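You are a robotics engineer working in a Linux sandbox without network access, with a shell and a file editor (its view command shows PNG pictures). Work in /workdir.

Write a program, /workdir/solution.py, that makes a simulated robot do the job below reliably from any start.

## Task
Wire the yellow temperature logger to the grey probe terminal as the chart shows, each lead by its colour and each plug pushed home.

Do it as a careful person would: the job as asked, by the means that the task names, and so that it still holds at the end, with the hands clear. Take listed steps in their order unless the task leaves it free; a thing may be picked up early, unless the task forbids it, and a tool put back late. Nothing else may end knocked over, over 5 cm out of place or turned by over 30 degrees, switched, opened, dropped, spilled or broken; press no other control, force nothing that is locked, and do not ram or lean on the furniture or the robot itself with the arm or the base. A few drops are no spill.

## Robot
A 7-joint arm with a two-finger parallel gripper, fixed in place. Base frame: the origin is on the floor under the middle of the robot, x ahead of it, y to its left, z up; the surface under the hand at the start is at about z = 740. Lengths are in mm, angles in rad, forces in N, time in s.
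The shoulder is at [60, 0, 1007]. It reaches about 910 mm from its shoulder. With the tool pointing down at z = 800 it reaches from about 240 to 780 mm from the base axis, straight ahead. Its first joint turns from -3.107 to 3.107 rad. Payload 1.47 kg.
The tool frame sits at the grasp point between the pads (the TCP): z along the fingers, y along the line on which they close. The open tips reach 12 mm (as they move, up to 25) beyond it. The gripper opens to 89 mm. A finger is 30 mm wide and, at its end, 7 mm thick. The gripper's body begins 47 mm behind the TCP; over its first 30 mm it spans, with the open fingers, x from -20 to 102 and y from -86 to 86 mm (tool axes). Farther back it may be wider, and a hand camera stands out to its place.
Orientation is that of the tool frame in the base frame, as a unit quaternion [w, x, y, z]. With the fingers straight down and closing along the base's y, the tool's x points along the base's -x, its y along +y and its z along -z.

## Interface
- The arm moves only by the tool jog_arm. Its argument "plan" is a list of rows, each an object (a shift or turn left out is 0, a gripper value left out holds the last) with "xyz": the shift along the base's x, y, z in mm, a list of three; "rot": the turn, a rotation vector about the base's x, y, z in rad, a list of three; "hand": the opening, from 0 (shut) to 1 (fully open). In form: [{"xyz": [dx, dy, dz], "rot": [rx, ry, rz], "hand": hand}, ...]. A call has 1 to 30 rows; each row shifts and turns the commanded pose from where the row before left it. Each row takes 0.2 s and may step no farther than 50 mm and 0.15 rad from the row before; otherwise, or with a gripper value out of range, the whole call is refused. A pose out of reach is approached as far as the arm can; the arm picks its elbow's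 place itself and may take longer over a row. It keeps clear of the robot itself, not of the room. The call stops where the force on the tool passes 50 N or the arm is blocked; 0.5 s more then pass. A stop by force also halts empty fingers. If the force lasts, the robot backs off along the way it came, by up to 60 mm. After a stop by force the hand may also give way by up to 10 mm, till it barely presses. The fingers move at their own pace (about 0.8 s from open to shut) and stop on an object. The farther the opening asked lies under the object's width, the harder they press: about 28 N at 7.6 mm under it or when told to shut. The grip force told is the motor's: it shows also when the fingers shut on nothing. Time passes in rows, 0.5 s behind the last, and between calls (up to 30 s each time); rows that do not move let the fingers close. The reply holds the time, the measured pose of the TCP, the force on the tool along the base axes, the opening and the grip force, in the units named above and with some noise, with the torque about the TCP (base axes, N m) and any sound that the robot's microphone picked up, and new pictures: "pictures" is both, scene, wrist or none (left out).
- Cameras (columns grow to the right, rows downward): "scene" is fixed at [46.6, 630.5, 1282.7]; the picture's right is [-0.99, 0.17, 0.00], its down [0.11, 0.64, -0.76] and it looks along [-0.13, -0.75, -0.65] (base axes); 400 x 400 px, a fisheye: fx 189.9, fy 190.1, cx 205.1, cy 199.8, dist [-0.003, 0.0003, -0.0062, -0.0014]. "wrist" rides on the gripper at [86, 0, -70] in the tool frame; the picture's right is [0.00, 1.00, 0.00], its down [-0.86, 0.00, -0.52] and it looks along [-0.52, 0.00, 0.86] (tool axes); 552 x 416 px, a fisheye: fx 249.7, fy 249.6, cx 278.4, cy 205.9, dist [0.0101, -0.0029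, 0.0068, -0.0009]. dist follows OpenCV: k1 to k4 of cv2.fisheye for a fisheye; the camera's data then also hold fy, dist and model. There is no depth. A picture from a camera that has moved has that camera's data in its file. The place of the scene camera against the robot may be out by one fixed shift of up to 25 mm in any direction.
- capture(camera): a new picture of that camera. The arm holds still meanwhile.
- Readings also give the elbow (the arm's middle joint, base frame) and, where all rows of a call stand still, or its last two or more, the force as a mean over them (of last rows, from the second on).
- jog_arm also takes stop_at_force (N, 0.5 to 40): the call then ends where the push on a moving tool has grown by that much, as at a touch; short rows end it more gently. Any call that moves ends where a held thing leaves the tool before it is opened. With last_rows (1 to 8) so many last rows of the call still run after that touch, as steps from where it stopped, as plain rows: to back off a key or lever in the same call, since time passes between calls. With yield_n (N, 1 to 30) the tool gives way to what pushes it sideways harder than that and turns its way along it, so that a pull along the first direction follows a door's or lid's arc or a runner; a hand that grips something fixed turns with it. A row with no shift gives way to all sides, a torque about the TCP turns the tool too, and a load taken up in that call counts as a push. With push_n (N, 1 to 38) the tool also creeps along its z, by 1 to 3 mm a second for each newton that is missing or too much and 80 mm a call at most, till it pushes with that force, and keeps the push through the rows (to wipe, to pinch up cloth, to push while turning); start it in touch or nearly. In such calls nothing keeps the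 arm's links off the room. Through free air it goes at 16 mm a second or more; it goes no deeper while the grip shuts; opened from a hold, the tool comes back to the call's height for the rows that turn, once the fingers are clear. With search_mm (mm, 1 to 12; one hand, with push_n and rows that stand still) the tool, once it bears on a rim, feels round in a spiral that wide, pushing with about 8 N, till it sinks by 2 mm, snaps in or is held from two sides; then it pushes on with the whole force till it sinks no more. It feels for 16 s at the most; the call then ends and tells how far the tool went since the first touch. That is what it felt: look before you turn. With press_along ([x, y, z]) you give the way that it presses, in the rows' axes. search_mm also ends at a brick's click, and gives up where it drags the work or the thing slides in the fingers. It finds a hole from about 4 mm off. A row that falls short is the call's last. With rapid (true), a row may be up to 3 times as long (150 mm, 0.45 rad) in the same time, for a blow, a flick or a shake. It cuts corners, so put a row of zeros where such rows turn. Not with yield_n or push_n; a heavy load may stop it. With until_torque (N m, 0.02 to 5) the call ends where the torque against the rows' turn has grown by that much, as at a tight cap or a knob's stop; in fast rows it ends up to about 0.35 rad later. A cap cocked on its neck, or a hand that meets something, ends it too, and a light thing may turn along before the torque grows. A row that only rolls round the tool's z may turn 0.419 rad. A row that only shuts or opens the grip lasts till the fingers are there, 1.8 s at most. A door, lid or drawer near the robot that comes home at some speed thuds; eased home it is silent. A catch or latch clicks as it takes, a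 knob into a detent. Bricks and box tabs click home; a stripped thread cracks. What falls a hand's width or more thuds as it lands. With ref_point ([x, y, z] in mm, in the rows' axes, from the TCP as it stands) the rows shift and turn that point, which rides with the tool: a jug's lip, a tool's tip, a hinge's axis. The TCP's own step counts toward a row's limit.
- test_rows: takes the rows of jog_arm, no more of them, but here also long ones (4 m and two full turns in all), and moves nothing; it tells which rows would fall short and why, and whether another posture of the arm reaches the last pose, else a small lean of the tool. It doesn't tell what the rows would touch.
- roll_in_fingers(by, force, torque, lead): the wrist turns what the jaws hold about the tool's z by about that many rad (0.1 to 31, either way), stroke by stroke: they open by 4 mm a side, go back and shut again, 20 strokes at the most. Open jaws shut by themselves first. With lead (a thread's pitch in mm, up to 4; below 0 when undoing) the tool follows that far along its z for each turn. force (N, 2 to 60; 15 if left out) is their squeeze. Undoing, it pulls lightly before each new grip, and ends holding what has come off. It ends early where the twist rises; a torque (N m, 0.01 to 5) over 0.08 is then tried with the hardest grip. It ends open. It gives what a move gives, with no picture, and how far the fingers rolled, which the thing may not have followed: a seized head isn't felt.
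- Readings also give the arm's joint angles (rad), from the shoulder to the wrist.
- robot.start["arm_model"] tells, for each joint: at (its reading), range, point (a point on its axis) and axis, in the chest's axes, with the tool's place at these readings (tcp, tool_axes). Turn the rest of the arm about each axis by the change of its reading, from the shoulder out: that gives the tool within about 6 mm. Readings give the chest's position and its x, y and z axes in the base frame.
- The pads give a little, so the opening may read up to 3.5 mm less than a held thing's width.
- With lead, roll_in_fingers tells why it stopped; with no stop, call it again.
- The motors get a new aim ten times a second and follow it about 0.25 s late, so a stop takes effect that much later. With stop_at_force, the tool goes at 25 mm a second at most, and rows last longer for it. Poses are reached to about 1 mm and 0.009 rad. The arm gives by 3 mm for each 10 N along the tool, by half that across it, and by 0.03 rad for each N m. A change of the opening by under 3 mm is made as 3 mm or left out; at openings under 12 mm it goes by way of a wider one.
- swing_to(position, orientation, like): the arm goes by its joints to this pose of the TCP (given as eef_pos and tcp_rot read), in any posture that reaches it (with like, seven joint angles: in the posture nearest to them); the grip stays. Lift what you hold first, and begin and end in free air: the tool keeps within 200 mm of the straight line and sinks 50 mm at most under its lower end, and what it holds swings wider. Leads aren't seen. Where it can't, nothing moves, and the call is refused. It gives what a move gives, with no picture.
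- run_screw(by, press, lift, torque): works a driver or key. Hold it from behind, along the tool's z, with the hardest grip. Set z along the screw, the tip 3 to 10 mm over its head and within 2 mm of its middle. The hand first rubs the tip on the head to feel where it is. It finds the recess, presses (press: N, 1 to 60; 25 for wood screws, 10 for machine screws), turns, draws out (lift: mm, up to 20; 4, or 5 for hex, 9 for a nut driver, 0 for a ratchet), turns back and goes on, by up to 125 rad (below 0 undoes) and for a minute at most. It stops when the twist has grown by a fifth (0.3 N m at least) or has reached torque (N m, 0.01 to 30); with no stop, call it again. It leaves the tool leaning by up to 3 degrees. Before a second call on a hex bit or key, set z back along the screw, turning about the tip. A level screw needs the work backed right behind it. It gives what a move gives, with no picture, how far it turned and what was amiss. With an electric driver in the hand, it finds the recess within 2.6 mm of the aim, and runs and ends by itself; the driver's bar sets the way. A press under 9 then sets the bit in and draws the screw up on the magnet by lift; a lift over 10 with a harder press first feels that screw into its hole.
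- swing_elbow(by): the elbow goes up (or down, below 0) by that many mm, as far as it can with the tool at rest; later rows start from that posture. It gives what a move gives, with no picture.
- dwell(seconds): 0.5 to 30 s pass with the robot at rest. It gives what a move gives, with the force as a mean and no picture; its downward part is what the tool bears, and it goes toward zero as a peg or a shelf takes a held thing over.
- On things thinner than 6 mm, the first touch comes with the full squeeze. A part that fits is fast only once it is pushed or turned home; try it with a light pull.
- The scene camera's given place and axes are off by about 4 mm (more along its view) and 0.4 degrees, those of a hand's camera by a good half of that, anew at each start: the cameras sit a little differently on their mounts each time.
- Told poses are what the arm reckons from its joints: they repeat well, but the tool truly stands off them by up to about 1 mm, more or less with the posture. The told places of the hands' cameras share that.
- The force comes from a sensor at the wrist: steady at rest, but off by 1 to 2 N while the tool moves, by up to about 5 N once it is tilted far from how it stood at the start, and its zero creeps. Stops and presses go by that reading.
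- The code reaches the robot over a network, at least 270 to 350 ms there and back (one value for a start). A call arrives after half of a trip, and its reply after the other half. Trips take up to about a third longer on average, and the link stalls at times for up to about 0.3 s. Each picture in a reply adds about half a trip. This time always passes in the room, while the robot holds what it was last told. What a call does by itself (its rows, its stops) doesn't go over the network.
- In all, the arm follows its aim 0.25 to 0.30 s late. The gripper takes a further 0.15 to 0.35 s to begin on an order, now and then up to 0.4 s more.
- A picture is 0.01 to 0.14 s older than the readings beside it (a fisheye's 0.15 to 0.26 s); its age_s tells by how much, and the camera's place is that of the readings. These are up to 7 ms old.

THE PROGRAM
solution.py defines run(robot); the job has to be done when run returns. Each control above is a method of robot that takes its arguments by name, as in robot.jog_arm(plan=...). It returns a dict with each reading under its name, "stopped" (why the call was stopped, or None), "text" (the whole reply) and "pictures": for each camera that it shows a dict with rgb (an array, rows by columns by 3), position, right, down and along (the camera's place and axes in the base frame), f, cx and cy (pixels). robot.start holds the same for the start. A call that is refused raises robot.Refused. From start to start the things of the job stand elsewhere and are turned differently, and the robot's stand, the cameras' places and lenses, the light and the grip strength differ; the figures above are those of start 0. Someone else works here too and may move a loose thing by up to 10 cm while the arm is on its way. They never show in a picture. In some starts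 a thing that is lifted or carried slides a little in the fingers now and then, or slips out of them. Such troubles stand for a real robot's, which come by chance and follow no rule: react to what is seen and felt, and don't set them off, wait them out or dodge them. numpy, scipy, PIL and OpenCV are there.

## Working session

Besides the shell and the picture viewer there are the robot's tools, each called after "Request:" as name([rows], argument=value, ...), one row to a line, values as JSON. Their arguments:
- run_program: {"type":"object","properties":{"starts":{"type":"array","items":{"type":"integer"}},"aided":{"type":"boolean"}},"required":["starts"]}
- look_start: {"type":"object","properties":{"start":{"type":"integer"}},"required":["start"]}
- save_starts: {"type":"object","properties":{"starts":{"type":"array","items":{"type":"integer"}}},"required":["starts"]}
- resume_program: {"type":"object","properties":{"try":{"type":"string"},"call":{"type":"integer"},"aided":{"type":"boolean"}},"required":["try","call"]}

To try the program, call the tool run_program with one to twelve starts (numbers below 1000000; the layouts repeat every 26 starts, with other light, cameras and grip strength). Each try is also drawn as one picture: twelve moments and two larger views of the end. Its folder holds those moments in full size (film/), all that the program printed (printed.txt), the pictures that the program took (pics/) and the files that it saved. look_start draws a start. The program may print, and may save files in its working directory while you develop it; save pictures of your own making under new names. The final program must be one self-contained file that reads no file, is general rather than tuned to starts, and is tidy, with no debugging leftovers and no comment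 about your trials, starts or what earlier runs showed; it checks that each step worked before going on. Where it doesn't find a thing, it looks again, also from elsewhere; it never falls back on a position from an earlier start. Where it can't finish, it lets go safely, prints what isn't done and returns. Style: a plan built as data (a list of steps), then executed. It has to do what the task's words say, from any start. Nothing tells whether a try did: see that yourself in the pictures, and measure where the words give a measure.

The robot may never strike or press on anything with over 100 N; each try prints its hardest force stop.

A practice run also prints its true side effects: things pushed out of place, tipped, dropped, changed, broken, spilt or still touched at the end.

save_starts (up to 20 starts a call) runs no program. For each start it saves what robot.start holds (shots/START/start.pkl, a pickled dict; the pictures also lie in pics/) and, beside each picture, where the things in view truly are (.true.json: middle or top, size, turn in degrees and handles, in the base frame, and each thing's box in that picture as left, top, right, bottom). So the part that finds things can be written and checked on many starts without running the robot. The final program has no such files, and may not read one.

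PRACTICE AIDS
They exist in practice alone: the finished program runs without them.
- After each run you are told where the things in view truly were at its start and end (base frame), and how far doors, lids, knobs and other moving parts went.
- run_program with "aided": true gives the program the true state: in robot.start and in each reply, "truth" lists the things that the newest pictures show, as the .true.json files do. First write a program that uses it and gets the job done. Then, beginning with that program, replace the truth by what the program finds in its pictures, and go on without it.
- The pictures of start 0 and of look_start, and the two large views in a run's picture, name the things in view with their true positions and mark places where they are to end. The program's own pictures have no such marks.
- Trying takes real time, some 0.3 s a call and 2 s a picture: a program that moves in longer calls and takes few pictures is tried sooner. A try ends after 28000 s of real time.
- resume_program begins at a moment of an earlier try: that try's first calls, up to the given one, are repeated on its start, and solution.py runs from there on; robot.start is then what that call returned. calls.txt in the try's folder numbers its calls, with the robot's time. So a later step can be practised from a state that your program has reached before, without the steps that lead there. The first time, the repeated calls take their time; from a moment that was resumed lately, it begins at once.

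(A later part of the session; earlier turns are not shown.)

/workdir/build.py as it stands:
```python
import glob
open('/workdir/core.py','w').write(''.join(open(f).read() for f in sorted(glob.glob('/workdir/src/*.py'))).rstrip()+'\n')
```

```bash
cd /workdir && ls && python3 build.py && wc -l core.py && sed -n 1,420p core.py
```

```text
__pycache__
ba.pkl
build.py
core.py
dbg.py
dev.py
ds.py
e1.py
e2.py
e3.py
e4.py
e5.py
ed.py
ex.py
exp.py
fit.pkl
lg.sh
mm.py
mont.py
ms.py
mv.py
pics
pr.sh
res.py
rl.py
runs
shots
sm.py
sol_dev.py
solution.py
src
src_old1
src_old2
src_old3
start0
t1.py
t10.py
t11.py
t12.py
t13.py
t14.py
t15.py
t16.py
t17.py
t18.py
t19.py
t2.py
t20.py
t21.py
t22.py
t23.py
t24.py
t25.py
t26.py
t27.py
t28.py
t3.py
t30.py
t31.py
t32.py
t33.py
t34.py
t35.py
t36.py
t37.py
t4.py
t5.py
t6.py
t7.py
t8.py
t9.py
tl.py
twins.npy
v
v1.py
v2.py
1413 core.py
"""Wire the temperature logger to the probe terminal as the chart shows.

Lengths are in mm, angles in rad. A pose is [x, y, z, yaw, pitch, roll]: yaw is the heading of the
hand's camera side, pitch leans the fingers toward that side, roll leans them to the left of it.
"""
import itertools
from dataclasses import dataclass

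import cv2
import numpy as np
from scipy import ndimage
from scipy.optimize import least_squares, linear_sum_assignment
from scipy.spatial.distance import cdist
from scipy.spatial.transform import Rotation

UP = np.array([0.0, 0.0, 1.0])
SHOULDER = np.array([60.0, 0.0, 1007.0])
FULL_OPENING = 89.0
FINGER_TIP, FINGER_HALF_WIDTH = 25.2, 15.0
ROUGH_TABLE_Z = 740.0

# Nominal sizes of the parts; the true ones differ by a few percent.
SOCKET_PITCH = 40.0
SOCKET_HEIGHT = 44.0
BOX_HEIGHT, BOX_DEPTH, BOX_END = 93.0, 78.0, 30.0
PLUG_RADIUS, PLUG_BODY, PIN, BOOT = 7.25, 28.0, 13.5, 9.5
CORD_RADIUS, CORD_LENGTH = 2.3, 450.0

# The named colours, as they look beside a wooden top whose red and green average WOOD.
PALETTE = {"blue": (75, 108, 175), "white": (220, 215, 210), "green": (82, 155, 92),
           "red": (185, 68, 62), "orange": (225, 125, 55), "black": (66, 64, 64)}
WOOD = 132.0
COLOURS = list(PALETTE)


class Trouble(Exception):
    """A step did not work, but another attempt may."""


class Stuck(Exception):
    """The job cannot go on."""


def heading(yaw):
    return np.array([np.cos(yaw), np.sin(yaw), 0.0])


def wrap(angle):
    return (angle + np.pi) % (2 * np.pi) - np.pi


def direction(vector):
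    return np.arctan2(vector[1], vector[0])


def bearing(point):
    return direction(point[:2] - SHOULDER[:2])


def apart(a, b):
    """Distance as seen from above."""
    return np.linalg.norm(a[..., :2] - b[..., :2], axis=-1)


def radius(point):
    return apart(point, SHOULDER)


def blur(image, sigma):
    return cv2.GaussianBlur(image, (0, 0), sigma)


def disc(size):
    return cv2.getStructuringElement(cv2.MORPH_ELLIPSE, (2 * size + 1, 2 * size + 1))


# ---------------------------------------------------------------- camera

class View:
    """A fisheye picture with its geometry. `mount` corrects the told pose (shift, turn)."""

    def __init__(self, picture, mount=np.zeros(6)):
        self.picture = picture
        self.rgb = np.asarray(picture["rgb"], np.float32)
        self.focal = np.array([picture["f"], picture.get("fy", picture["f"])])
        self.centre = np.array([picture["cx"], picture["cy"]])
        self.dist = np.asarray(picture.get("dist", np.zeros(4)), float)
        u, _, vt = np.linalg.svd(np.array([picture["right"], picture["down"], picture["along"]], float))
        self.told_axes = u @ vt
        self.remount(mount)

    def remount(self, mount):
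        self.position = np.asarray(self.picture["position"], float) + mount[:3] @ self.told_axes
        self.axes = Rotation.from_rotvec(mount[3:]).as_matrix() @ self.told_axes

    def _stretch(self, angle):
        a, k = angle * angle, self.dist
        return 1 + a * (k[0] + a * (k[1] + a * (k[2] + a * k[3])))

    def project(self, points):
        q = (np.asarray(points, float) - self.position) @ self.axes.T
        off_axis = np.hypot(q[..., 0], q[..., 1]) + 1e-9
        angle = np.minimum(np.arctan2(off_axis, q[..., 2]), 1.5)
        return self.centre + self.focal * q[..., :2] * (angle * self._stretch(angle) / off_axis)[..., None]

    def ray(self, pixel):
        flat = (np.asarray(pixel, float) - self.centre) / self.focal
        length = angle = np.linalg.norm(flat) + 1e-9
        for _ in range(6):
            angle = length / self._stretch(angle)
        return np.append(np.sin(angle) * flat / length, np.cos(angle)) @ self.axes

    def at_height(self, pixel, z):
        ray = self.ray(pixel)
        return self.position + ray * (z - self.position[2]) / min(ray[2], -1e-3)

    def sample(self, points, image=None):
        pixels = self.project(points).astype(np.float32)
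        return cv2.remap(self.rgb if image is None else image, pixels[..., 0], pixels[..., 1], cv2.INTER_LINEAR)

    def unhidden(self, solids):
        """Mask of the pixels inside the lens circle that show none of the convex solids."""
        mask = np.zeros(self.rgb.shape[:2], np.uint8)
        cv2.circle(mask, self.centre.round().astype(int), int(1.05 * self.focal[0]), 1, -1)
        for points in solids:
            cv2.fillConvexPoly(mask, cv2.convexHull(self.project(points).round().astype(np.int32)), 0)
        return cv2.erode(mask, disc(2)).astype(np.float32)


def block(low, high, count=4):
    """Points that fill a box."""
    return np.array(list(itertools.product(*np.linspace(low, high, count).T)))


def grid(origin, along, down, columns, rows):
    """Points origin + column * along + row * down, as an array rows x columns x 3."""
    return origin + np.asarray(columns)[None, :, None] * along + np.asarray(rows)[:, None, None] * down


def peak(scores):
    """Sub-pixel (column, row) and height of the highest score."""
    row, column = np.unravel_index(np.argmax(scores), scores.shape)
    place = []
    for line, i in ((scores[row], column), (scores[:, column], row)):
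        if 0 < i < len(line) - 1:
            i = i + 0.5 * (line[i - 1] - line[i + 1]) / min(line[i - 1] - 2 * line[i] + line[i + 1], -1e-9)
        place.append(i)
    return np.array(place, float), float(scores[row, column])


# ---------------------------------------------------------------- boxes and sockets

@dataclass
class Box:
    """A row of six sockets: its middle, the heading into the box and the spacing."""
    middle: np.ndarray
    yaw: float
    pitch: float

    @property
    def inward(self):
        return heading(self.yaw)

    @property
    def right(self):
        return heading(self.yaw - np.pi / 2)

    @property
    def scale(self):
        return self.pitch / SOCKET_PITCH

    def socket(self, index):
        return self.middle + (index - 2.5) * self.pitch * self.right

    def local(self, points):
        """Coordinates to the right of, in front of and above the middle of the row."""
        return (np.asarray(points) - self.middle) @ np.array([self.right, -self.inward, UP]).T

    def world(self, right, front, above=0.0):
        return self.middle + right * self.right - front * self.inward + above * UP

    @property
    def bounds(self):
        half = 2.5 * self.pitch + BOX_END
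        return np.array([[-half, -BOX_DEPTH, -SOCKET_HEIGHT], [half, 0.0, BOX_HEIGHT - SOCKET_HEIGHT]])

    def solids(self):
        """The housing, in short slices so that each looks convex through the fisheye."""
        low, high = self.bounds
        edges = np.linspace(low[0], high[0], 7)
        axes = np.array([self.right, -self.inward, UP])
        return [self.middle + block([a, *low[1:]], [b, *high[1:]], 2) @ axes for a, b in zip(edges, edges[1:])]

    def clearance(self, points):
        """Distance of the points from the housing."""
        low, high = self.bounds
        local = self.local(points)
        return np.linalg.norm(np.maximum(np.maximum(low - local, local - high), 0), axis=-1)


def yellowness(rgb):
    lifted = rgb + 10
    return (lifted[..., :2].min(axis=-1) - lifted[..., 2]) / lifted[..., :2].max(axis=-1)


def spot_logger(view):
    """Rough place of the most yellow thing within reach, or None."""
    scores = blur(yellowness(blur(view.rgb, 1.2)), 4)
    pixel, score = peak(scores)
    place = view.at_height(pixel, ROUGH_TABLE_Z + SOCKET_HEIGHT)
    return place if score > 0.42 and 300 < radius(place) < 1000 else None


def find_socket_row(view, near, yellow):
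    """The best row of six evenly spaced bright discs around `near`, on a yellow or a plain face."""
    steps = np.arange(-260.0, 261.0)
    points = grid(near, heading(0), heading(np.pi / 2), steps, steps)
    flat = view.sample(points)
    blue = cv2.morphologyEx(blur(flat[..., 2], 0.8), cv2.MORPH_CLOSE, disc(4))
    around = blur(blue, 8)
    discs = (blur(blue, 3.5) - around) / (around + 20)
    soft = blur(discs, 3)
    spots = np.argwhere((soft == ndimage.maximum_filter(soft, 13)) & (soft > 0.02))
    first, last = np.nonzero(np.triu(np.abs(cdist(spots, spots) / (5 * SOCKET_PITCH) - 1) < 0.18))
    rows, columns = np.linspace(spots[first], spots[last], 11).round().astype(int).T
    combs = discs[rows, columns]
    scores = np.sort(combs[:, ::2])[:, :2].mean(axis=1) - combs[:, 1::2].max(axis=1)
    scores *= (np.median(yellowness(blur(flat, 4))[rows, columns][:, 1::2], axis=1) > 0.3) == yellow
    if scores.max(initial=0) < (0.25 if yellow else 0.04):
        return None
    best = points[rows, columns][np.argmax(scores), [0, -1]]
    middle, span = best.mean(axis=0), best[1] - best[0]
    yaw = np.arctan2(span[0], -span[1])
    if heading(yaw) @ (middle - view.position) < 0:
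        yaw = wrap(yaw + np.pi)
    return Box(middle, yaw, np.linalg.norm(span) / 5)


def sight_socket(view, box, index, window):
    """Pixel of an empty socket within `window` of where the box has it, or None."""
    step = 0.4
    half = np.arange(-27, 28) * step
    distance = np.hypot(half[None], half[:, None]) / box.scale
    template = np.select([distance < 2.3, distance < 7.8, distance < 9.3], [0.0, 1.0, 0.0], 0.3).astype(np.float32)
    sight = box.socket(index) - view.position
    grain = 0.9 * np.linalg.norm(sight) / view.focal[0] / step
    facing = sight @ box.inward / np.linalg.norm(sight)
    if facing < 0.25:
        return None
    template = cv2.GaussianBlur(template, (0, 0), sigmaX=grain, sigmaY=grain / facing)
    reach = int(window / step)
    steps = np.arange(-27 - reach, 28 + reach) * step
    patch = view.sample(grid(box.socket(index), box.right, -UP, steps, steps))
    scores = cv2.matchTemplate(patch[..., 1:].mean(axis=2), template, cv2.TM_CCOEFF_NORMED)
    place, score = peak(scores)
    if score < 0.7 or np.abs(place - reach).max() >= reach - 1:
        return None
    right, down = (place - reach) * step
    return view.project(box.socket(index) + right * box.right - down * UP)


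def adjust(boxes, sightings, table_z, table_doubt):
    """Fit the boxes and the camera's mount to sightings (view, box name, socket index, pixel)."""
    names = list(boxes)
    views = list({id(s[0]): s[0] for s in sightings}.values())
    spread = np.array([2.5] * 3 + [0.005] * 3)

    def apply(values):
        for view in views:
            view.remount(values[:6] * spread)
        for name, part in zip(names, values[6:].reshape(-1, 5)):
            boxes[name] = Box(part[:3].copy(), part[3], part[4])

    def misfit(values):
        apply(values)
        errors = np.array([view.project(boxes[name].socket(index)) - pixel for view, name, index, pixel in sightings])
        priors = [[(box.middle[2] - table_z - SOCKET_HEIGHT * box.scale) / table_doubt, (box.pitch - SOCKET_PITCH) / 1.5]
                  for box in boxes.values()]
        return np.concatenate([errors.ravel() / 0.8, values[:6], np.ravel(priors)])

    first = np.concatenate([np.zeros(6)] + [[*boxes[n].middle, boxes[n].yaw, boxes[n].pitch] for n in names])
    fit = least_squares(misfit, first, loss="soft_l1", x_scale="jac")
    errors = misfit(fit.x)[:2 * len(sightings)] * 0.8
    return fit.x[:6] * spread, float(np.sqrt(np.mean(errors ** 2)))


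# ---------------------------------------------------------------- chart

ROW_PITCH, BAR_WIDTH, BAR_HEIGHT = 32.5, 178, 22


def ink(rgb, size):
    """How much darker than the paper around it each pixel is."""
    darkest = blur(rgb.min(axis=2), 0.5)
    paper = blur(cv2.morphologyEx(darkest, cv2.MORPH_CLOSE, np.ones((size, size), np.uint8)), 3)
    return np.clip(1 - darkest / (paper + 1), 0, 1)


def heaviest_run(profile, least, gap):
    """The stretch of a profile that holds the most, bridging gaps where it falls under `least`."""
    marked = np.nonzero(profile > least)[0]
    run = max(np.split(marked, np.nonzero(np.diff(marked) > gap)[0] + 1), key=lambda run: profile[run].sum())
    if len(run) < 4:
        raise Trouble("a word cannot be made out")
    return slice(run[0], run[-1] + 1)


def word_shape(patch):
    """A word cut to its outline and brought to a common size and contrast."""
    strong = patch > 0.5 * np.percentile(patch, 98)
    rows = heaviest_run(strong.sum(axis=1), 0.15 * strong.sum(axis=1).max(), 1)
    columns = heaviest_run(strong[rows].sum(axis=0), 1, 0.6 * (rows.stop - rows.start))
    shape = blur(cv2.resize(patch[rows, columns], (96, 16)), 1.5)
    return (shape - shape.mean()) / shape.std()


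def read_chart(view, logger, terminal):
    """The colour and the word's shape in each row of the chart that leans behind the boxes."""
    rows = np.arange(round(6 * ROW_PITCH))
    comb = np.zeros((len(rows), BAR_WIDTH + 24), np.float32)
    comb[np.abs(rows % ROW_PITCH - ROW_PITCH / 2) < BAR_HEIGHT / 2, 12:-12] = 1
    middle = (logger.middle + terminal.middle) / 2 + 100 * UP
    tries = []
    for behind, turn in itertools.product(range(130, 251, 10), np.linspace(-0.15, 0.15, 7)):
        up_slope = np.cos(0.55) * UP + np.sin(0.55) * heading(logger.yaw + turn)
        flat = view.sample(grid(middle + behind * logger.inward, heading(logger.yaw + turn - np.pi / 2), -up_slope,
                                np.arange(-280, 380), np.arange(-200, 180)))
        scores = cv2.matchTemplate(ink(flat, 31), comb, cv2.TM_CCOEFF_NORMED)[:, :-170]
        tries.append((*peak(scores), flat))
    place, score, flat = max(tries, key=lambda attempt: attempt[1])
    if score < 0.5:
        raise Trouble("the chart is not in view")
    left, top = place.round().astype(int) + [12, 0]
    tones, words = [], []
    for row in range(6):
        line = round(top + (row + 0.5) * ROW_PITCH)
        paper = np.percentile(flat[line - 10:line + 10, left + BAR_WIDTH + 5:left + BAR_WIDTH + 100], 85, axis=(0, 1))
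        tones.append(np.median(flat[line - 5:line + 6, left + 8:left + 30], axis=(0, 1)) / paper)
        words.append(word_shape(ink(flat, 15)[line - 14:line + 15, left + BAR_WIDTH + 9:left + BAR_WIDTH + 163]))
    named = np.array(list(PALETTE.values())) / PALETTE["white"]
    return [COLOURS[i] for i in linear_sum_assignment(cdist(tones, named))[1]], words, score


def read_labels(view, box):
    """The shapes of the words on the box's top, one over each socket."""
    step = 0.4
    flat = view.sample(grid(box.world(0, 0, BOX_HEIGHT - SOCKET_HEIGHT - 2), box.right, box.inward,
                            np.arange(-4 * box.pitch, 4 * box.pitch, step), np.arange(42, -12, -step)))
    words = ink(flat, 15)
    middle, pitch = words.shape[1] // 2, box.pitch / step
    strokes = np.abs(np.diff(words[:, round(pitch):-round(pitch)])).mean(axis=1)
    line = 40 + np.argmax(blur(strokes, 4)[40:-40])
    written = blur(words[line - 8:line + 9].max(axis=0), 2.5).ravel()
    combs = [(middle + shift + np.arange(-3, 4) * pitch * stretch).astype(int)
             for shift in range(-20, 21) for stretch in np.linspace(0.92, 1.08, 41)]
    cuts = min(combs, key=lambda comb: written[comb].sum())
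    return [word_shape(words[line - 18:line + 19, a:b]) for a, b in zip(cuts, cuts[1:])]


def match_words(words, labels):
    """For each word of the chart the socket whose label reads the same."""
    likeness = np.array([[np.mean(word * label) for label in labels] for word in words])
    rows, sockets = linear_sum_assignment(-likeness)
    return sockets, likeness


# ---------------------------------------------------------------- arm

def attitude(pose):
    return Rotation.from_euler("ZYX", [pose[3], -pose[4], pose[5] + np.pi])


def leaning(position, yaw, lean, toward):
    """A pose whose fingers lean toward a heading."""
    turn = Rotation.from_rotvec(lean * heading(toward - np.pi / 2)) * Rotation.from_euler("z", yaw)
    new_yaw, pitch, roll = turn.as_euler("ZYX")
    return np.array([*position, yaw + wrap(new_yaw - yaw), -pitch, roll])


def shifted(pose, shift):
    return pose + np.append(shift, np.zeros(3))


def spare_reach(pose):
    """How much farther the arm could stretch."""
    upper_arm, forearm, wrist_offset, hand = 297.7, 351.2, 76.0, 247.0
    axis = attitude(pose).apply(UP)
    flange = pose[:3] - hand * axis - SHOULDER
    across = flange - (flange @ axis) * axis
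    return upper_arm + forearm - np.linalg.norm(flange - wrist_offset * across / np.linalg.norm(across))


def hand_solids(pose, opening):
    """Fingers, links and palm as blocks of points."""
    half = opening / 2
    tip = FINGER_TIP - 13 * max(0.0, (opening - 30) / 59) ** 2
    links = [block([-15, half, tip - top], [15, half + width, tip - bottom])
             for bottom, top, width in ((0, 16, 7), (15, 45, 15), (42, 62, 28), (62, 85, 46))]
    solids = [link * [1, side, 1] for link in links for side in (1, -1)] + [block([-20, -55, -80], [24, 55, -47])]
    return [pose[:3] + attitude(pose).apply(solid) for solid in solids]


def camera_solid(pose):
    return pose[:3] + attitude(pose).apply(block([24, -30, -90], [102, 30, -50], 6))


def reachable(pose):
    return spare_reach(pose) > 13 and radius(pose) > 240 and abs(pose[3] - bearing(pose)) < 2.85


def fingertips_at(place, yaw, pitch, ahead, below):
    """The pose with the fingertips' front corner ahead of a place and their lowest corner below it."""
    along = ahead - FINGER_TIP * np.sin(pitch) - FINGER_HALF_WIDTH * np.cos(pitch)
    height = FINGER_TIP * np.cos(pitch) + FINGER_HALF_WIDTH * np.sin(pitch) - below
    position = place + along * heading(yaw) + height * UP
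    return np.array([*position, bearing(position) + wrap(yaw - bearing(position)), pitch, 0.0])


class Arm:
    """Moves the tool to poses, always starting from the last reading."""
```

```bash
cd /workdir && sed -n 420,900p core.py
```

```text
    """Moves the tool to poses, always starting from the last reading."""

    def __init__(self, robot):
        self.robot = robot
        self.mount = np.zeros(6)
        self.sounds = ""
        self.pose = np.zeros(6)
        self.pose[3] = bearing(robot.start["eef_pos"]) - robot.start["joint angles"][6]
        self.note(robot.start)

    def note(self, reply, yaw_near=None):
        turn = Rotation.from_quat(np.roll(reply["tcp_rot"], -1)) * Rotation.from_euler("x", np.pi)
        yaw, pitch, roll = turn.as_euler("ZYX")
        near = self.pose[3] if yaw_near is None else yaw_near
        self.pose = np.array([*reply["eef_pos"], near + wrap(yaw - near), -pitch, roll])
        self.reply = reply
        self.sounds += str(reply.get("heard", ""))
        return reply

    @property
    def opening(self):
        return self.reply["grip_width"]

    @property
    def force(self):
        return np.array(self.reply.get("mean force", self.reply["wrist_force"]))

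    def jog(self, rows, yaw_near=None, **options):
        return self.note(self.robot.jog_arm(plan=rows, **options), yaw_near)

    def move(self, *poses, step=40.0, turn=0.14, opening=None, **options):
        """Go through the poses. Returns False where a stop ended the move."""
        path = [self.pose]
        for pose in poses:
            change = pose - path[-1]
            count = max(np.linalg.norm(change[:3]) / step, np.abs(change[3:]).sum() / turn, 1)
            path += list(np.linspace(path[-1], pose, int(np.ceil(count)) + 1)[1:])
        rows = [{"xyz": (b - a)[:3].tolist(), "rot": (attitude(b) * attitude(a).inv()).as_rotvec().tolist()}
                for a, b in zip(path, path[1:])]
        if opening is not None:
            rows[0]["hand"] = opening / FULL_OPENING
        for first in range(0, len(rows), 20):
            part = rows[first:first + 20]
            if self.jog(part + [{}], path[first + len(part) // 2][3], **options)["stopped"]:
                return False
        return True

    def go(self, *poses, **options):
        """Go through poses in free air."""
        if not self.move(*poses, **options) or np.linalg.norm(self.pose[:3] - poses[-1][:3]) > 20:
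            raise Trouble(f"the arm did not get to {np.round(poses[-1][:3])}: {self.reply['stopped']}")

    def swing(self, pose):
        """Go to a pose in free air by the joints, ending with the elbow up."""
        upright = [bearing(pose), 0.1, 0.0, 2.0, 0.0, 0.8, bearing(pose) - pose[3]]
        try:
            self.note(self.robot.swing_to(position=pose[:3].tolist(), like=upright,
                                          orientation=np.roll(attitude(pose).as_quat(), 1).tolist()), pose[3])
        except self.robot.Refused:
            self.go(pose)
        if self.reply["stopped"]:
            raise Trouble(f"the arm did not get to {np.round(pose[:3])}: {self.reply['stopped']}")

    def grip(self, opening):
        self.jog([{"hand": opening / FULL_OPENING}, {}, {}])

    def look(self):
        return View(self.robot.capture(camera="wrist")["pictures"]["wrist"], self.mount)

    def push(self, way, distance, force):
        """Go straight on until the push has grown to a force. Returns whether it did."""
        rows = min(int(np.ceil(distance)), 30)
        return bool(self.jog([{"xyz": (way * distance / rows).tolist()}] * rows, stop_at_force=force)["stopped"])


    def press(self, way, force, at, **manner):
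        """Keep up a push at a point that rides with the tool."""
        self.jog([{}] * 8, push_n=force, press_along=way.tolist(), ref_point=(at - self.pose[:3]).tolist(), **manner)

    def ease(self, way):
        """End a press: after a stop by force the hand gives way till it barely pushes."""
        self.push(way, 6, 1)


# ---------------------------------------------------------------- leads on the table

SHADED = 0.82


def opponents(channels, lightness):
    """Red against green, green against blue, and lightness with the given weight."""
    return channels @ np.float32([[1, 0, lightness], [-1, 1, lightness], [0, -1, 0]])


def dot(a, b):
    return np.einsum("...i,...i", a, b)


def warmth(rgb):
    """What wood keeps in the shade and a black lead lacks."""
    return np.log(rgb[..., :2].mean(axis=-1) / rgb[..., 2])


def separate_colours(rgb, seen):
    """Each pixel's share of each lead colour, and whether it shows the bare table top."""
    rgb = blur(rgb, 0.6) + 8
    usual = np.median(rgb[seen], axis=0)
    bare = seen & (np.linalg.norm(opponents(np.log(rgb / usual), 0.12), axis=-1) < 0.16)
    for _ in range(2):
        weight = cv2.erode(bare.astype(np.float32), disc(1))[..., None]
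        ground = (blur(rgb * weight, 8) + 1e-3 * usual) / (blur(weight, 8)[..., None] + 1e-3)
        change = opponents(np.log(rgb / ground), 0.3)
        bare = seen & (np.linalg.norm(change, axis=-1) < 0.13)
    drift = opponents(blur(rgb / ground - 1, 1.0), 0.5)
    shares, fits = [], []
    for nominal in PALETTE.values():
        ratio = (np.float32(nominal) + 8) * ground[..., :2].mean(axis=-1, keepdims=True) / (WOOD + 8) / ground
        pure, way = opponents(np.log(ratio), 0.3), opponents(SHADED * ratio - 1, 0.5)
        share = dot(change, pure) / dot(pure, pure)
        purity = np.clip(cv2.dilate(share, disc(3)) / 0.7, 0, 1)
        shares.append(share)
        fits.append(purity * (dot(drift, way) / np.sqrt(dot(way, way)) + blur(share, 1.0) * np.sqrt(dot(pure, pure))))
    winners = np.array(fits) == np.max(fits, axis=0)
    share = (np.array(shares) * winners).sum(axis=0)
    level = np.clip(cv2.dilate(blur(share, 1.0), disc(3)), 0.65, 1.1)
    greyness = 1 - warmth(blur(rgb, 0.8)) / np.maximum(warmth(ground), 0.1)
    shadow = winners[COLOURS.index("black")] * np.clip((0.22 - greyness) / 0.14, 0, 1)
    share = np.clip(2 * share / level - 0.5, 0, 1) * (1 - shadow) * seen
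    return share * winners, seen & (share < 0.4)


@dataclass
class Plug:
    """A plug that lies on the table: the middle of its body, where its pin points, how well it shows, and its cord."""
    colour: str
    place: np.ndarray
    yaw: float
    score: float = 0.0
    cord: np.ndarray = None


def zone(along, across):
    return np.array(list(itertools.product(along, across)), float)


BODY_ZONE = zone(np.linspace(-11, 13, 7), [-5, -2, 2, 5])
BOOT_ZONE = zone([-15, -18, -21], [-1.5, 1.5])
SIDE_ZONES = [zone(np.linspace(-11, 13, 5), [9.5 * side]) for side in (1, -1)]
SHOULDER_ZONE = zone([-16, -19], [-7, 7])
FRONT_ZONE = zone([17.5, 20], [-6, -4, 4, 6])
BEYOND_ZONE = zone([32, 37, 42], [-2, 2])


def placed(zone_points, place, yaw):
    """A zone's points in the base frame, for one or many places and headings."""
    cos, sin = np.cos(yaw)[..., None], np.sin(yaw)[..., None]
    along, across = zone_points.T
    return np.asarray(place)[..., None, :2] + np.stack([along * cos - across * sin, along * sin + across * cos], -1)


class Table:
    """A map of the table top, a millimetre to the cell, painted from pictures."""
    LEFT, BACK, WIDTH, DEPTH = -420, -170, 1020, 570

    def __init__(self, frame, z):
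        self.frame, self.z = frame, z
        self.shares = np.zeros((len(COLOURS), self.DEPTH, self.WIDTH), np.float32)
        self.bare = np.zeros((self.DEPTH, self.WIDTH), np.float32)
        self.painted = np.zeros(self.bare.shape, bool)
        self.open_top = np.zeros(self.bare.shape, np.uint8)
        self.taken = np.zeros_like(self.bare)
        self.forget()

    def forget(self):
        """Let newer pictures paint over everything."""
        self.seen_from = np.full(self.bare.shape, np.inf)

    def point(self, right, front, height=0.0):
        return np.append(self.frame.world(right, front)[:2], self.z + height)

    def paint(self, view, solids):
        right, front = self.frame.local(view.position)[:2].astype(int) - [self.LEFT, self.BACK]
        window = np.s_[max(front - 320, 0):front + 320, max(right - 320, 0):right + 320]
        points = grid(self.point(self.LEFT, self.BACK, PLUG_RADIUS - 1), self.frame.right, -self.frame.inward,
                      np.arange(self.WIDTH)[window[1]], np.arange(self.DEPTH)[window[0]])
        offset = points - view.position
        slant = np.linalg.norm(offset[..., :2], axis=-1) / -offset[..., 2]
        seen = (view.sample(points, view.unhidden(solids)) > 0.99) & (slant < 1.5)
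        shares, bare = separate_colours(view.sample(points), seen)
        coarseness = np.linalg.norm(offset, axis=-1) * (1 + slant ** 2)
        better = seen & (coarseness < self.seen_from[window])
        self.seen_from[window][better] = coarseness[better]
        self.shares[(slice(None), *window)][:, better] = shares[:, better]
        self.bare[window][better] = bare[better]
        self.painted[window] |= better
        self.outline()

    def cells(self, points):
        """Row and column of points given by their x and y in the base frame."""
        axes = np.array([-self.frame.inward[:2], self.frame.right[:2]])
        return (points[..., :2] - self.frame.middle[:2]) @ axes.T - [self.BACK, self.LEFT]

    def read(self, layer, points):
        return ndimage.map_coordinates(layer, np.moveaxis(self.cells(points), -1, 0), order=1)

    def covers(self, points):
        """Whether points are over the open top, well inside its edges."""
        return self.read(self.open_top, placed(zone([-20, 20], [-20, 20]), points, np.array(0.0))).all(axis=-1)

    def lies_under(self, plug, colour):
        """Whether a lead of this colour runs over the plug's cord."""
        line = np.linspace(plug.cord[:-1], plug.cord[1:], 4, endpoint=False)
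        return np.sum(self.read(self.shares[COLOURS.index(colour)], line) > 0.7) >= 3

    def room_without(self, plug=None):
        """Each cell's distance from the nearest thing, leaving out one plug and its cord."""
        free = cv2.medianBlur(self.bare.astype(np.uint8), 3)
        if plug is not None:
            line = np.vstack([(plug.place + 27 * heading(plug.yaw))[:2], plug.cord])
            line = self.cells(line)[:, ::-1].round().astype(np.int32)
            cv2.polylines(free, [line], False, 1, 9)
            cv2.polylines(free, [line[:2]], False, 1, 19)
        return cv2.distanceTransform(free * self.open_top, cv2.DIST_L2, 3)

    def outline(self):
        """Mark what is taken of the table top, and the top without the bulky things that stand on it."""
        bare = cv2.morphologyEx(self.bare.astype(np.uint8), cv2.MORPH_OPEN, disc(12))
        top = cv2.fillConvexPoly(np.zeros_like(bare), cv2.convexHull(cv2.findNonZero(bare)), 1)
        crowded = cv2.blur(((self.bare < 0.5) & self.painted).astype(np.float32), (45, 45)) > 0.92
        self.taken = (1 - self.bare) * cv2.erode(top, disc(3))
        self.open_top = cv2.erode(top, disc(3)) * (cv2.dilate(crowded * cv2.erode(top, disc(25)), disc(38)) == 0)

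    def likeness(self, layer, place, yaw):
        """How much the colour layer looks like a plug at these places and headings."""
        def mean(points):
            return self.read(layer, placed(points, place, yaw)).mean(axis=-1)

        sides = [mean(side) for side in SIDE_ZONES]
        return (mean(BODY_ZONE) + 0.35 * mean(BOOT_ZONE) - 0.3 * mean(SHOULDER_ZONE) - 0.45 * mean(FRONT_ZONE)
                - 0.15 * mean(BEYOND_ZONE) - 0.4 * np.minimum(*sides) - 0.15 * np.maximum(*sides))

    def cord_layer(self, colour):
        """A colour's share, with some credit for where other leads may hide it."""
        own = self.shares[COLOURS.index(colour)]
        return blur(own + 0.38 * (self.shares.max(axis=0) - own), 0.8)

    def trace(self, layer, plug):
        """The cord behind a plug as points 5 mm apart, as far as it can be followed."""
        paths = plug.place[None, None, :2] - np.array([14.0, 19.0, 24.0])[:, None] * heading(plug.yaw)[:2]
        yaws, scores = np.array([plug.yaw + np.pi]), np.zeros(1)
        turns = np.linspace(-0.45, 0.45, 9)
        best_score, best = 0.0, paths[0]
        for _ in range(80):
            new_yaws = (yaws[:, None] + turns).ravel()
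            ends = np.repeat(paths[:, -1], len(turns), axis=0) + 5 * np.column_stack([np.cos(new_yaws), np.sin(new_yaws)])
            middle, left, right = self.read(layer, placed(zone([0], [0, 5, -5]), ends, new_yaws)).T
            gains = middle - 0.6 * np.minimum(left, right) - 0.4
            totals = (scores[:, None] - 3 * turns ** 2).ravel() + gains
            keep = np.argsort(-totals)[:40]
            paths = np.concatenate([paths[keep // len(turns)], ends[keep, None]], axis=1)
            yaws, scores = new_yaws[keep], totals[keep]
            if scores[0] > best_score:
                best_score, best = scores[0], paths[0]
            elif scores[0] < best_score - 2.5:
                break
        return best

    def plugs(self, colour):
        """The plugs of a colour, the likeliest first."""
        own = self.shares[COLOURS.index(colour)]
        others = self.shares.max(axis=0) - own
        layer = self.cord_layer(colour)
        covered = cv2.morphologyEx(own, cv2.MORPH_CLOSE, disc(4)) * cv2.dilate(others, disc(1))
        filled = blur(np.maximum(own, 0.85 * covered), 0.8)
        rows, columns = np.nonzero(((cv2.blur(filled, (9, 9)) > 0.75) * self.open_top)[::2, ::2])
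        if not len(rows):
            return []
        places = np.array([self.point(self.LEFT + 2 * c, self.BACK + 2 * r, PLUG_RADIUS) for r, c in zip(rows, columns)])
        yaws = np.linspace(-np.pi, np.pi, 40, endpoint=False)
        scores = self.likeness(filled, places[:, None], yaws[None])
        found = []
        while scores.max() > 0.7 and len(found) < 6:
            index = np.argmax(scores.max(axis=1))
            facing = [self.refine(filled, colour, places[index], yaws[np.argmax(scores[index])] + turn)
                      for turn in (0, np.pi)]
            for plug in facing:
                plug.cord = self.trace(layer, plug)
                plug.score += 0.03 * min(len(plug.cord) - 13, 0)
            plug = max(facing, key=lambda plug: plug.score)
            offset = (places - plug.place) @ np.array([heading(plug.yaw), heading(plug.yaw + np.pi / 2)]).T
            scores[(np.abs(offset) < [20, 10]).all(axis=1)] = 0
            scores[index] = 0
            found.append(plug)
        return sorted((plug for plug in found if plug.score > 0.85), key=lambda plug: -plug.score)

    def hidden_plugs(self, colour):
        """Where plugs may hide: the places at which a cord of this colour runs out of sight."""
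        layer = self.cord_layer(colour) * self.open_top
        unfollowed = (layer > 0.8).astype(np.uint8)
        unfollowed[:-self.BACK] = 0
        yaws = np.linspace(0, np.pi, 24, endpoint=False)
        found = []
        for _ in range(4):
            _, parts, sizes, _ = cv2.connectedComponentsWithStats(unfollowed)
            if sizes[1:, cv2.CC_STAT_AREA].max(initial=0) < 120:
                break
            cells = np.argwhere(parts == 1 + np.argmax(sizes[1:, cv2.CC_STAT_AREA]))
            unfollowed[tuple(cells.T)] = 0
            places = np.array([self.point(self.LEFT + column, self.BACK + row, PLUG_RADIUS) for row, column in cells])
            runs = self.read(layer, placed(zone(range(-24, 25, 6), [0]), places[:, None], yaws[None])).sum(axis=-1)
            place, yaw = places[np.argmax(runs.max(axis=1))], yaws[np.argmax(runs.max(axis=0))]
            for turn in (0, np.pi):
                cord = self.trace(layer, Plug(colour, place, yaw + turn))
                cv2.polylines(unfollowed, [self.cells(cord)[:, ::-1].round().astype(np.int32)], False, 0, 12)
                plug = Plug(colour, np.append(cord[-1], place[2]), direction(cord[-1] - cord[-3]))
                plug.cord = self.trace(layer, plug)
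                beyond = placed(BODY_ZONE + [16, 0], plug.place, np.array(plug.yaw))
                plug.score = 0.8 * (1 - self.read(self.bare * self.open_top, beyond).mean())
                found.append(plug)
        return found

    def refine(self, layer, colour, place, yaw):
        for size in (1.5, 0.5):
            changes = block([-2, -2, -0.12], [2, 2, 0.12], 5) * size
            scores = self.likeness(layer, place[:2] + changes[:, :2], yaw + changes[:, 2])
            weights = np.exp((scores - scores.max()) / 0.01)
            change = weights @ changes / weights.sum()
            place, yaw = place + [*change[:2], 0], yaw + change[2]
        return Plug(colour, place, wrap(yaw), float(scores.max()))


# ---------------------------------------------------------------- plugs in the hand and in the sockets

def shows_colour(view, nose, yaw, colour):
    """Whether the body of a plug of this colour lies behind the point `nose`."""
    body = view.sample(grid(nose + 6 * UP, -heading(yaw), heading(yaw + np.pi / 2), range(10, 20), range(-3, 4)))
    rows, columns = view.rgb.shape[:2]
    wood = np.median(view.rgb[rows // 5:rows // 2, columns // 5:-columns // 5], axis=(0, 1))
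    tones = np.vstack([SHADED * np.array([*PALETTE.values()]) * wood[:2].mean() / WOOD, wood, 0.6 * wood])
    misfits = np.linalg.norm(opponents(np.log((np.median(body, axis=(0, 1)) + 8) / (tones + 8)), 0.25), axis=1)
    return misfits[COLOURS.index(colour)] < misfits.min() + 0.17


def stands_proud(view, box, index):
    """Whether the body of the plug in a socket ends farther from the face than it is long."""
    front = np.arange(PLUG_BODY - 8, PLUG_BODY + PIN, 0.5)
    rims = np.log(view.sample(grid(box.socket(index), -box.inward, box.right, front, [-5.5, -4.5, 4.5, 5.5])) + 8)
    change = np.linalg.norm(opponents(rims[:, 4:] - rims[:, :-4], 0.5).mean(axis=0), axis=-1)
    return front[2 + np.argmax(change)] > PLUG_BODY * box.scale + 2


# ---------------------------------------------------------------- planning grasps

PITCHES = (0.0, 0.2, 0.38, 0.5)
GRIP_AHEAD, GRIP_BELOW = PLUG_BODY / 2 - 3, PLUG_RADIUS - 1.3
FORK_GAP = 13.0
WORK_MARGIN = 190.0
CORD_REACH = 360.0
EASY = 50.0


@dataclass
class End:
    """One end of a lead: the socket that is to take it, whether its plug is in it, and whether that snapped home."""
    colour: str
    box: str
    index: int
    plugged: bool = False
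    home: bool = False

    def __str__(self):
        return f"the {self.colour} plug in socket {self.index + 1} of the {self.box}"


@dataclass
class Grasp:
    """A grasp of a plug for one end, or of its cord to drag the plug elsewhere."""
    pose: np.ndarray
    opening: float
    plug: Plug
    cost: float = 0.0
    end: End = None
    drag_to: np.ndarray = None
    raised: float = 0.0

    def repeats(self, other):
        """How much this grasp is the same as another: by its plug, its place and its drag."""
        same = [apart(self.plug.place, other.plug.place) < 20 and (self.end is None) == (other.end is None),
                apart(self.pose, other.pose) < 15]
        if all(same):
            same.append(self.end is not None or apart(self.drag_to, other.drag_to) < 35)
        return np.cumprod(same).sum()


def trail(start, hand, moves, leash):
    """Where a plug on a leash ends, and where it points, for each straight move of the hand."""
    places = np.tile(start, (len(moves), 1))
    for part in np.linspace(0, 1, 10):
        offsets = (places - hand - part * moves) * [1, 1, 0]
        places -= offsets * np.maximum(1 - leash / np.linalg.norm(offsets, axis=1, keepdims=True), 0)
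    return places, direction(offsets.T)


class Scene:
    """What is known of the boxes, the wiring and the table, and where the hand fits among them."""

    def __init__(self):
        self.boxes, self.ends, self.table, self.loose = {}, [], None, {}

    def open_ends(self, colour=None):
        return [end for end in self.ends if not end.plugged and colour in (None, end.colour)]

    def socket(self, end):
        return self.boxes[end.box].socket(end.index)

    def seat(self, grasp, gap, droop=0.0):
        """The pose that holds a plug in line with its socket, its body a gap short of the face.

        `droop` is the angle by which its cord had tipped the plug onto its nose when it was taken.
        """
        box = self.boxes[grasp.end.box]
        middle = self.socket(grasp.end) - (gap + PLUG_BODY / 2) * box.inward
        pose = fingertips_at(middle, box.yaw, grasp.pose[4], GRIP_AHEAD, GRIP_BELOW - grasp.raised)
        edge = middle + np.sign(droop) * PLUG_BODY / 2 * box.inward - PLUG_RADIUS * UP
        position = edge + Rotation.from_rotvec(droop * box.right).apply(pose[:3] - edge)
        return np.array([*position, pose[3], pose[4] + droop, 0.0])

    def fork_pose(self, end):
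        """The pose with the fingers astride the cord, just behind the plug in a socket."""
        box = self.boxes[end.box]
        poses = [fingertips_at(self.socket(end), box.yaw, pitch, -PLUG_BODY - FORK_GAP,
                               5 + 2 * FINGER_HALF_WIDTH * np.sin(pitch)) for pitch in PITCHES]
        return next((pose for pose in poses if reachable(shifted(pose, 30 * box.inward))), poses[-1])

    def solids(self):
        """Both housings and the plugs that stand out of them."""
        solids = [solid for box in self.boxes.values() for solid in box.solids()]
        for end in self.ends:
            if end.plugged:
                box = self.boxes[end.box]
                solids.append(self.socket(end) + block([-9, 0, -9], [9, 40, 9], 2) @ [box.right, -box.inward, UP])
        return solids

    def overreach(self, points):
        """How far the points lie beyond the work area at the terminal's far end, where the table ends."""
        terminal = self.boxes["terminal"]
        return np.max((points - terminal.socket(5)) @ terminal.right) - WORK_MARGIN

    def admits(self, pose, opening):
        """Whether the hand can come straight down to a pose."""
        points = np.concatenate(hand_solids(pose, opening) + [camera_solid(pose)])
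        if not reachable(pose) or self.overreach(points) > 0:
            return False
        low = points[points[:, 2] < self.table.z + SOCKET_HEIGHT + 12]
        for end in self.ends:
            right, front, _ = self.boxes[end.box].local(low - self.socket(end) + self.boxes[end.box].middle).T
            if end.plugged and np.any((np.abs(right) < 11) & (front > 0) & (front < 50)):
                return False
        return all(box.clearance(points).min() > 3 for box in self.boxes.values())

    def straddle(self, taken, place, yaw, ahead, half_width):
        """How to set the fingers down beside a thing: sideways shift, opening, and the area of clutter under them."""
        along = np.arange(ahead - 2 * FINGER_HALF_WIDTH - 3, ahead + 3.5)
        across = np.arange(2.5, 18.0)
        gaps, clutter = [], 0.0
        for side in (1, -1):
            strips = self.table.read(taken, placed(zone(along, side * (half_width + across)), place, np.array(yaw)))
            strips = strips.reshape(len(along), -1).sum(axis=0)
            under = {gap: strips @ np.clip((gap + 13 - across) / 5, 0, 1) for gap in (5.5, 4.5, 3.5, 2.5, 1.5)}
            gaps.append(min(under, key=lambda gap: under[gap] - gap))
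            clutter += under[gaps[-1]]
        return (gaps[0] - gaps[1]) / 2 * heading(yaw + np.pi / 2), 2 * half_width + sum(gaps), clutter

    def loose_plugs(self, colour):
        return self.table.plugs(colour)[:len(self.open_ends(colour))]

    def intrusion(self, colour, places):
        """How far places lie inside the patch that a lead will hang over once it is wired."""
        logger = self.boxes["logger"]
        first, second = (logger.local(self.socket(end))[0] for end in self.ends if end.colour == colour)
        half = abs(second - first) / 2
```

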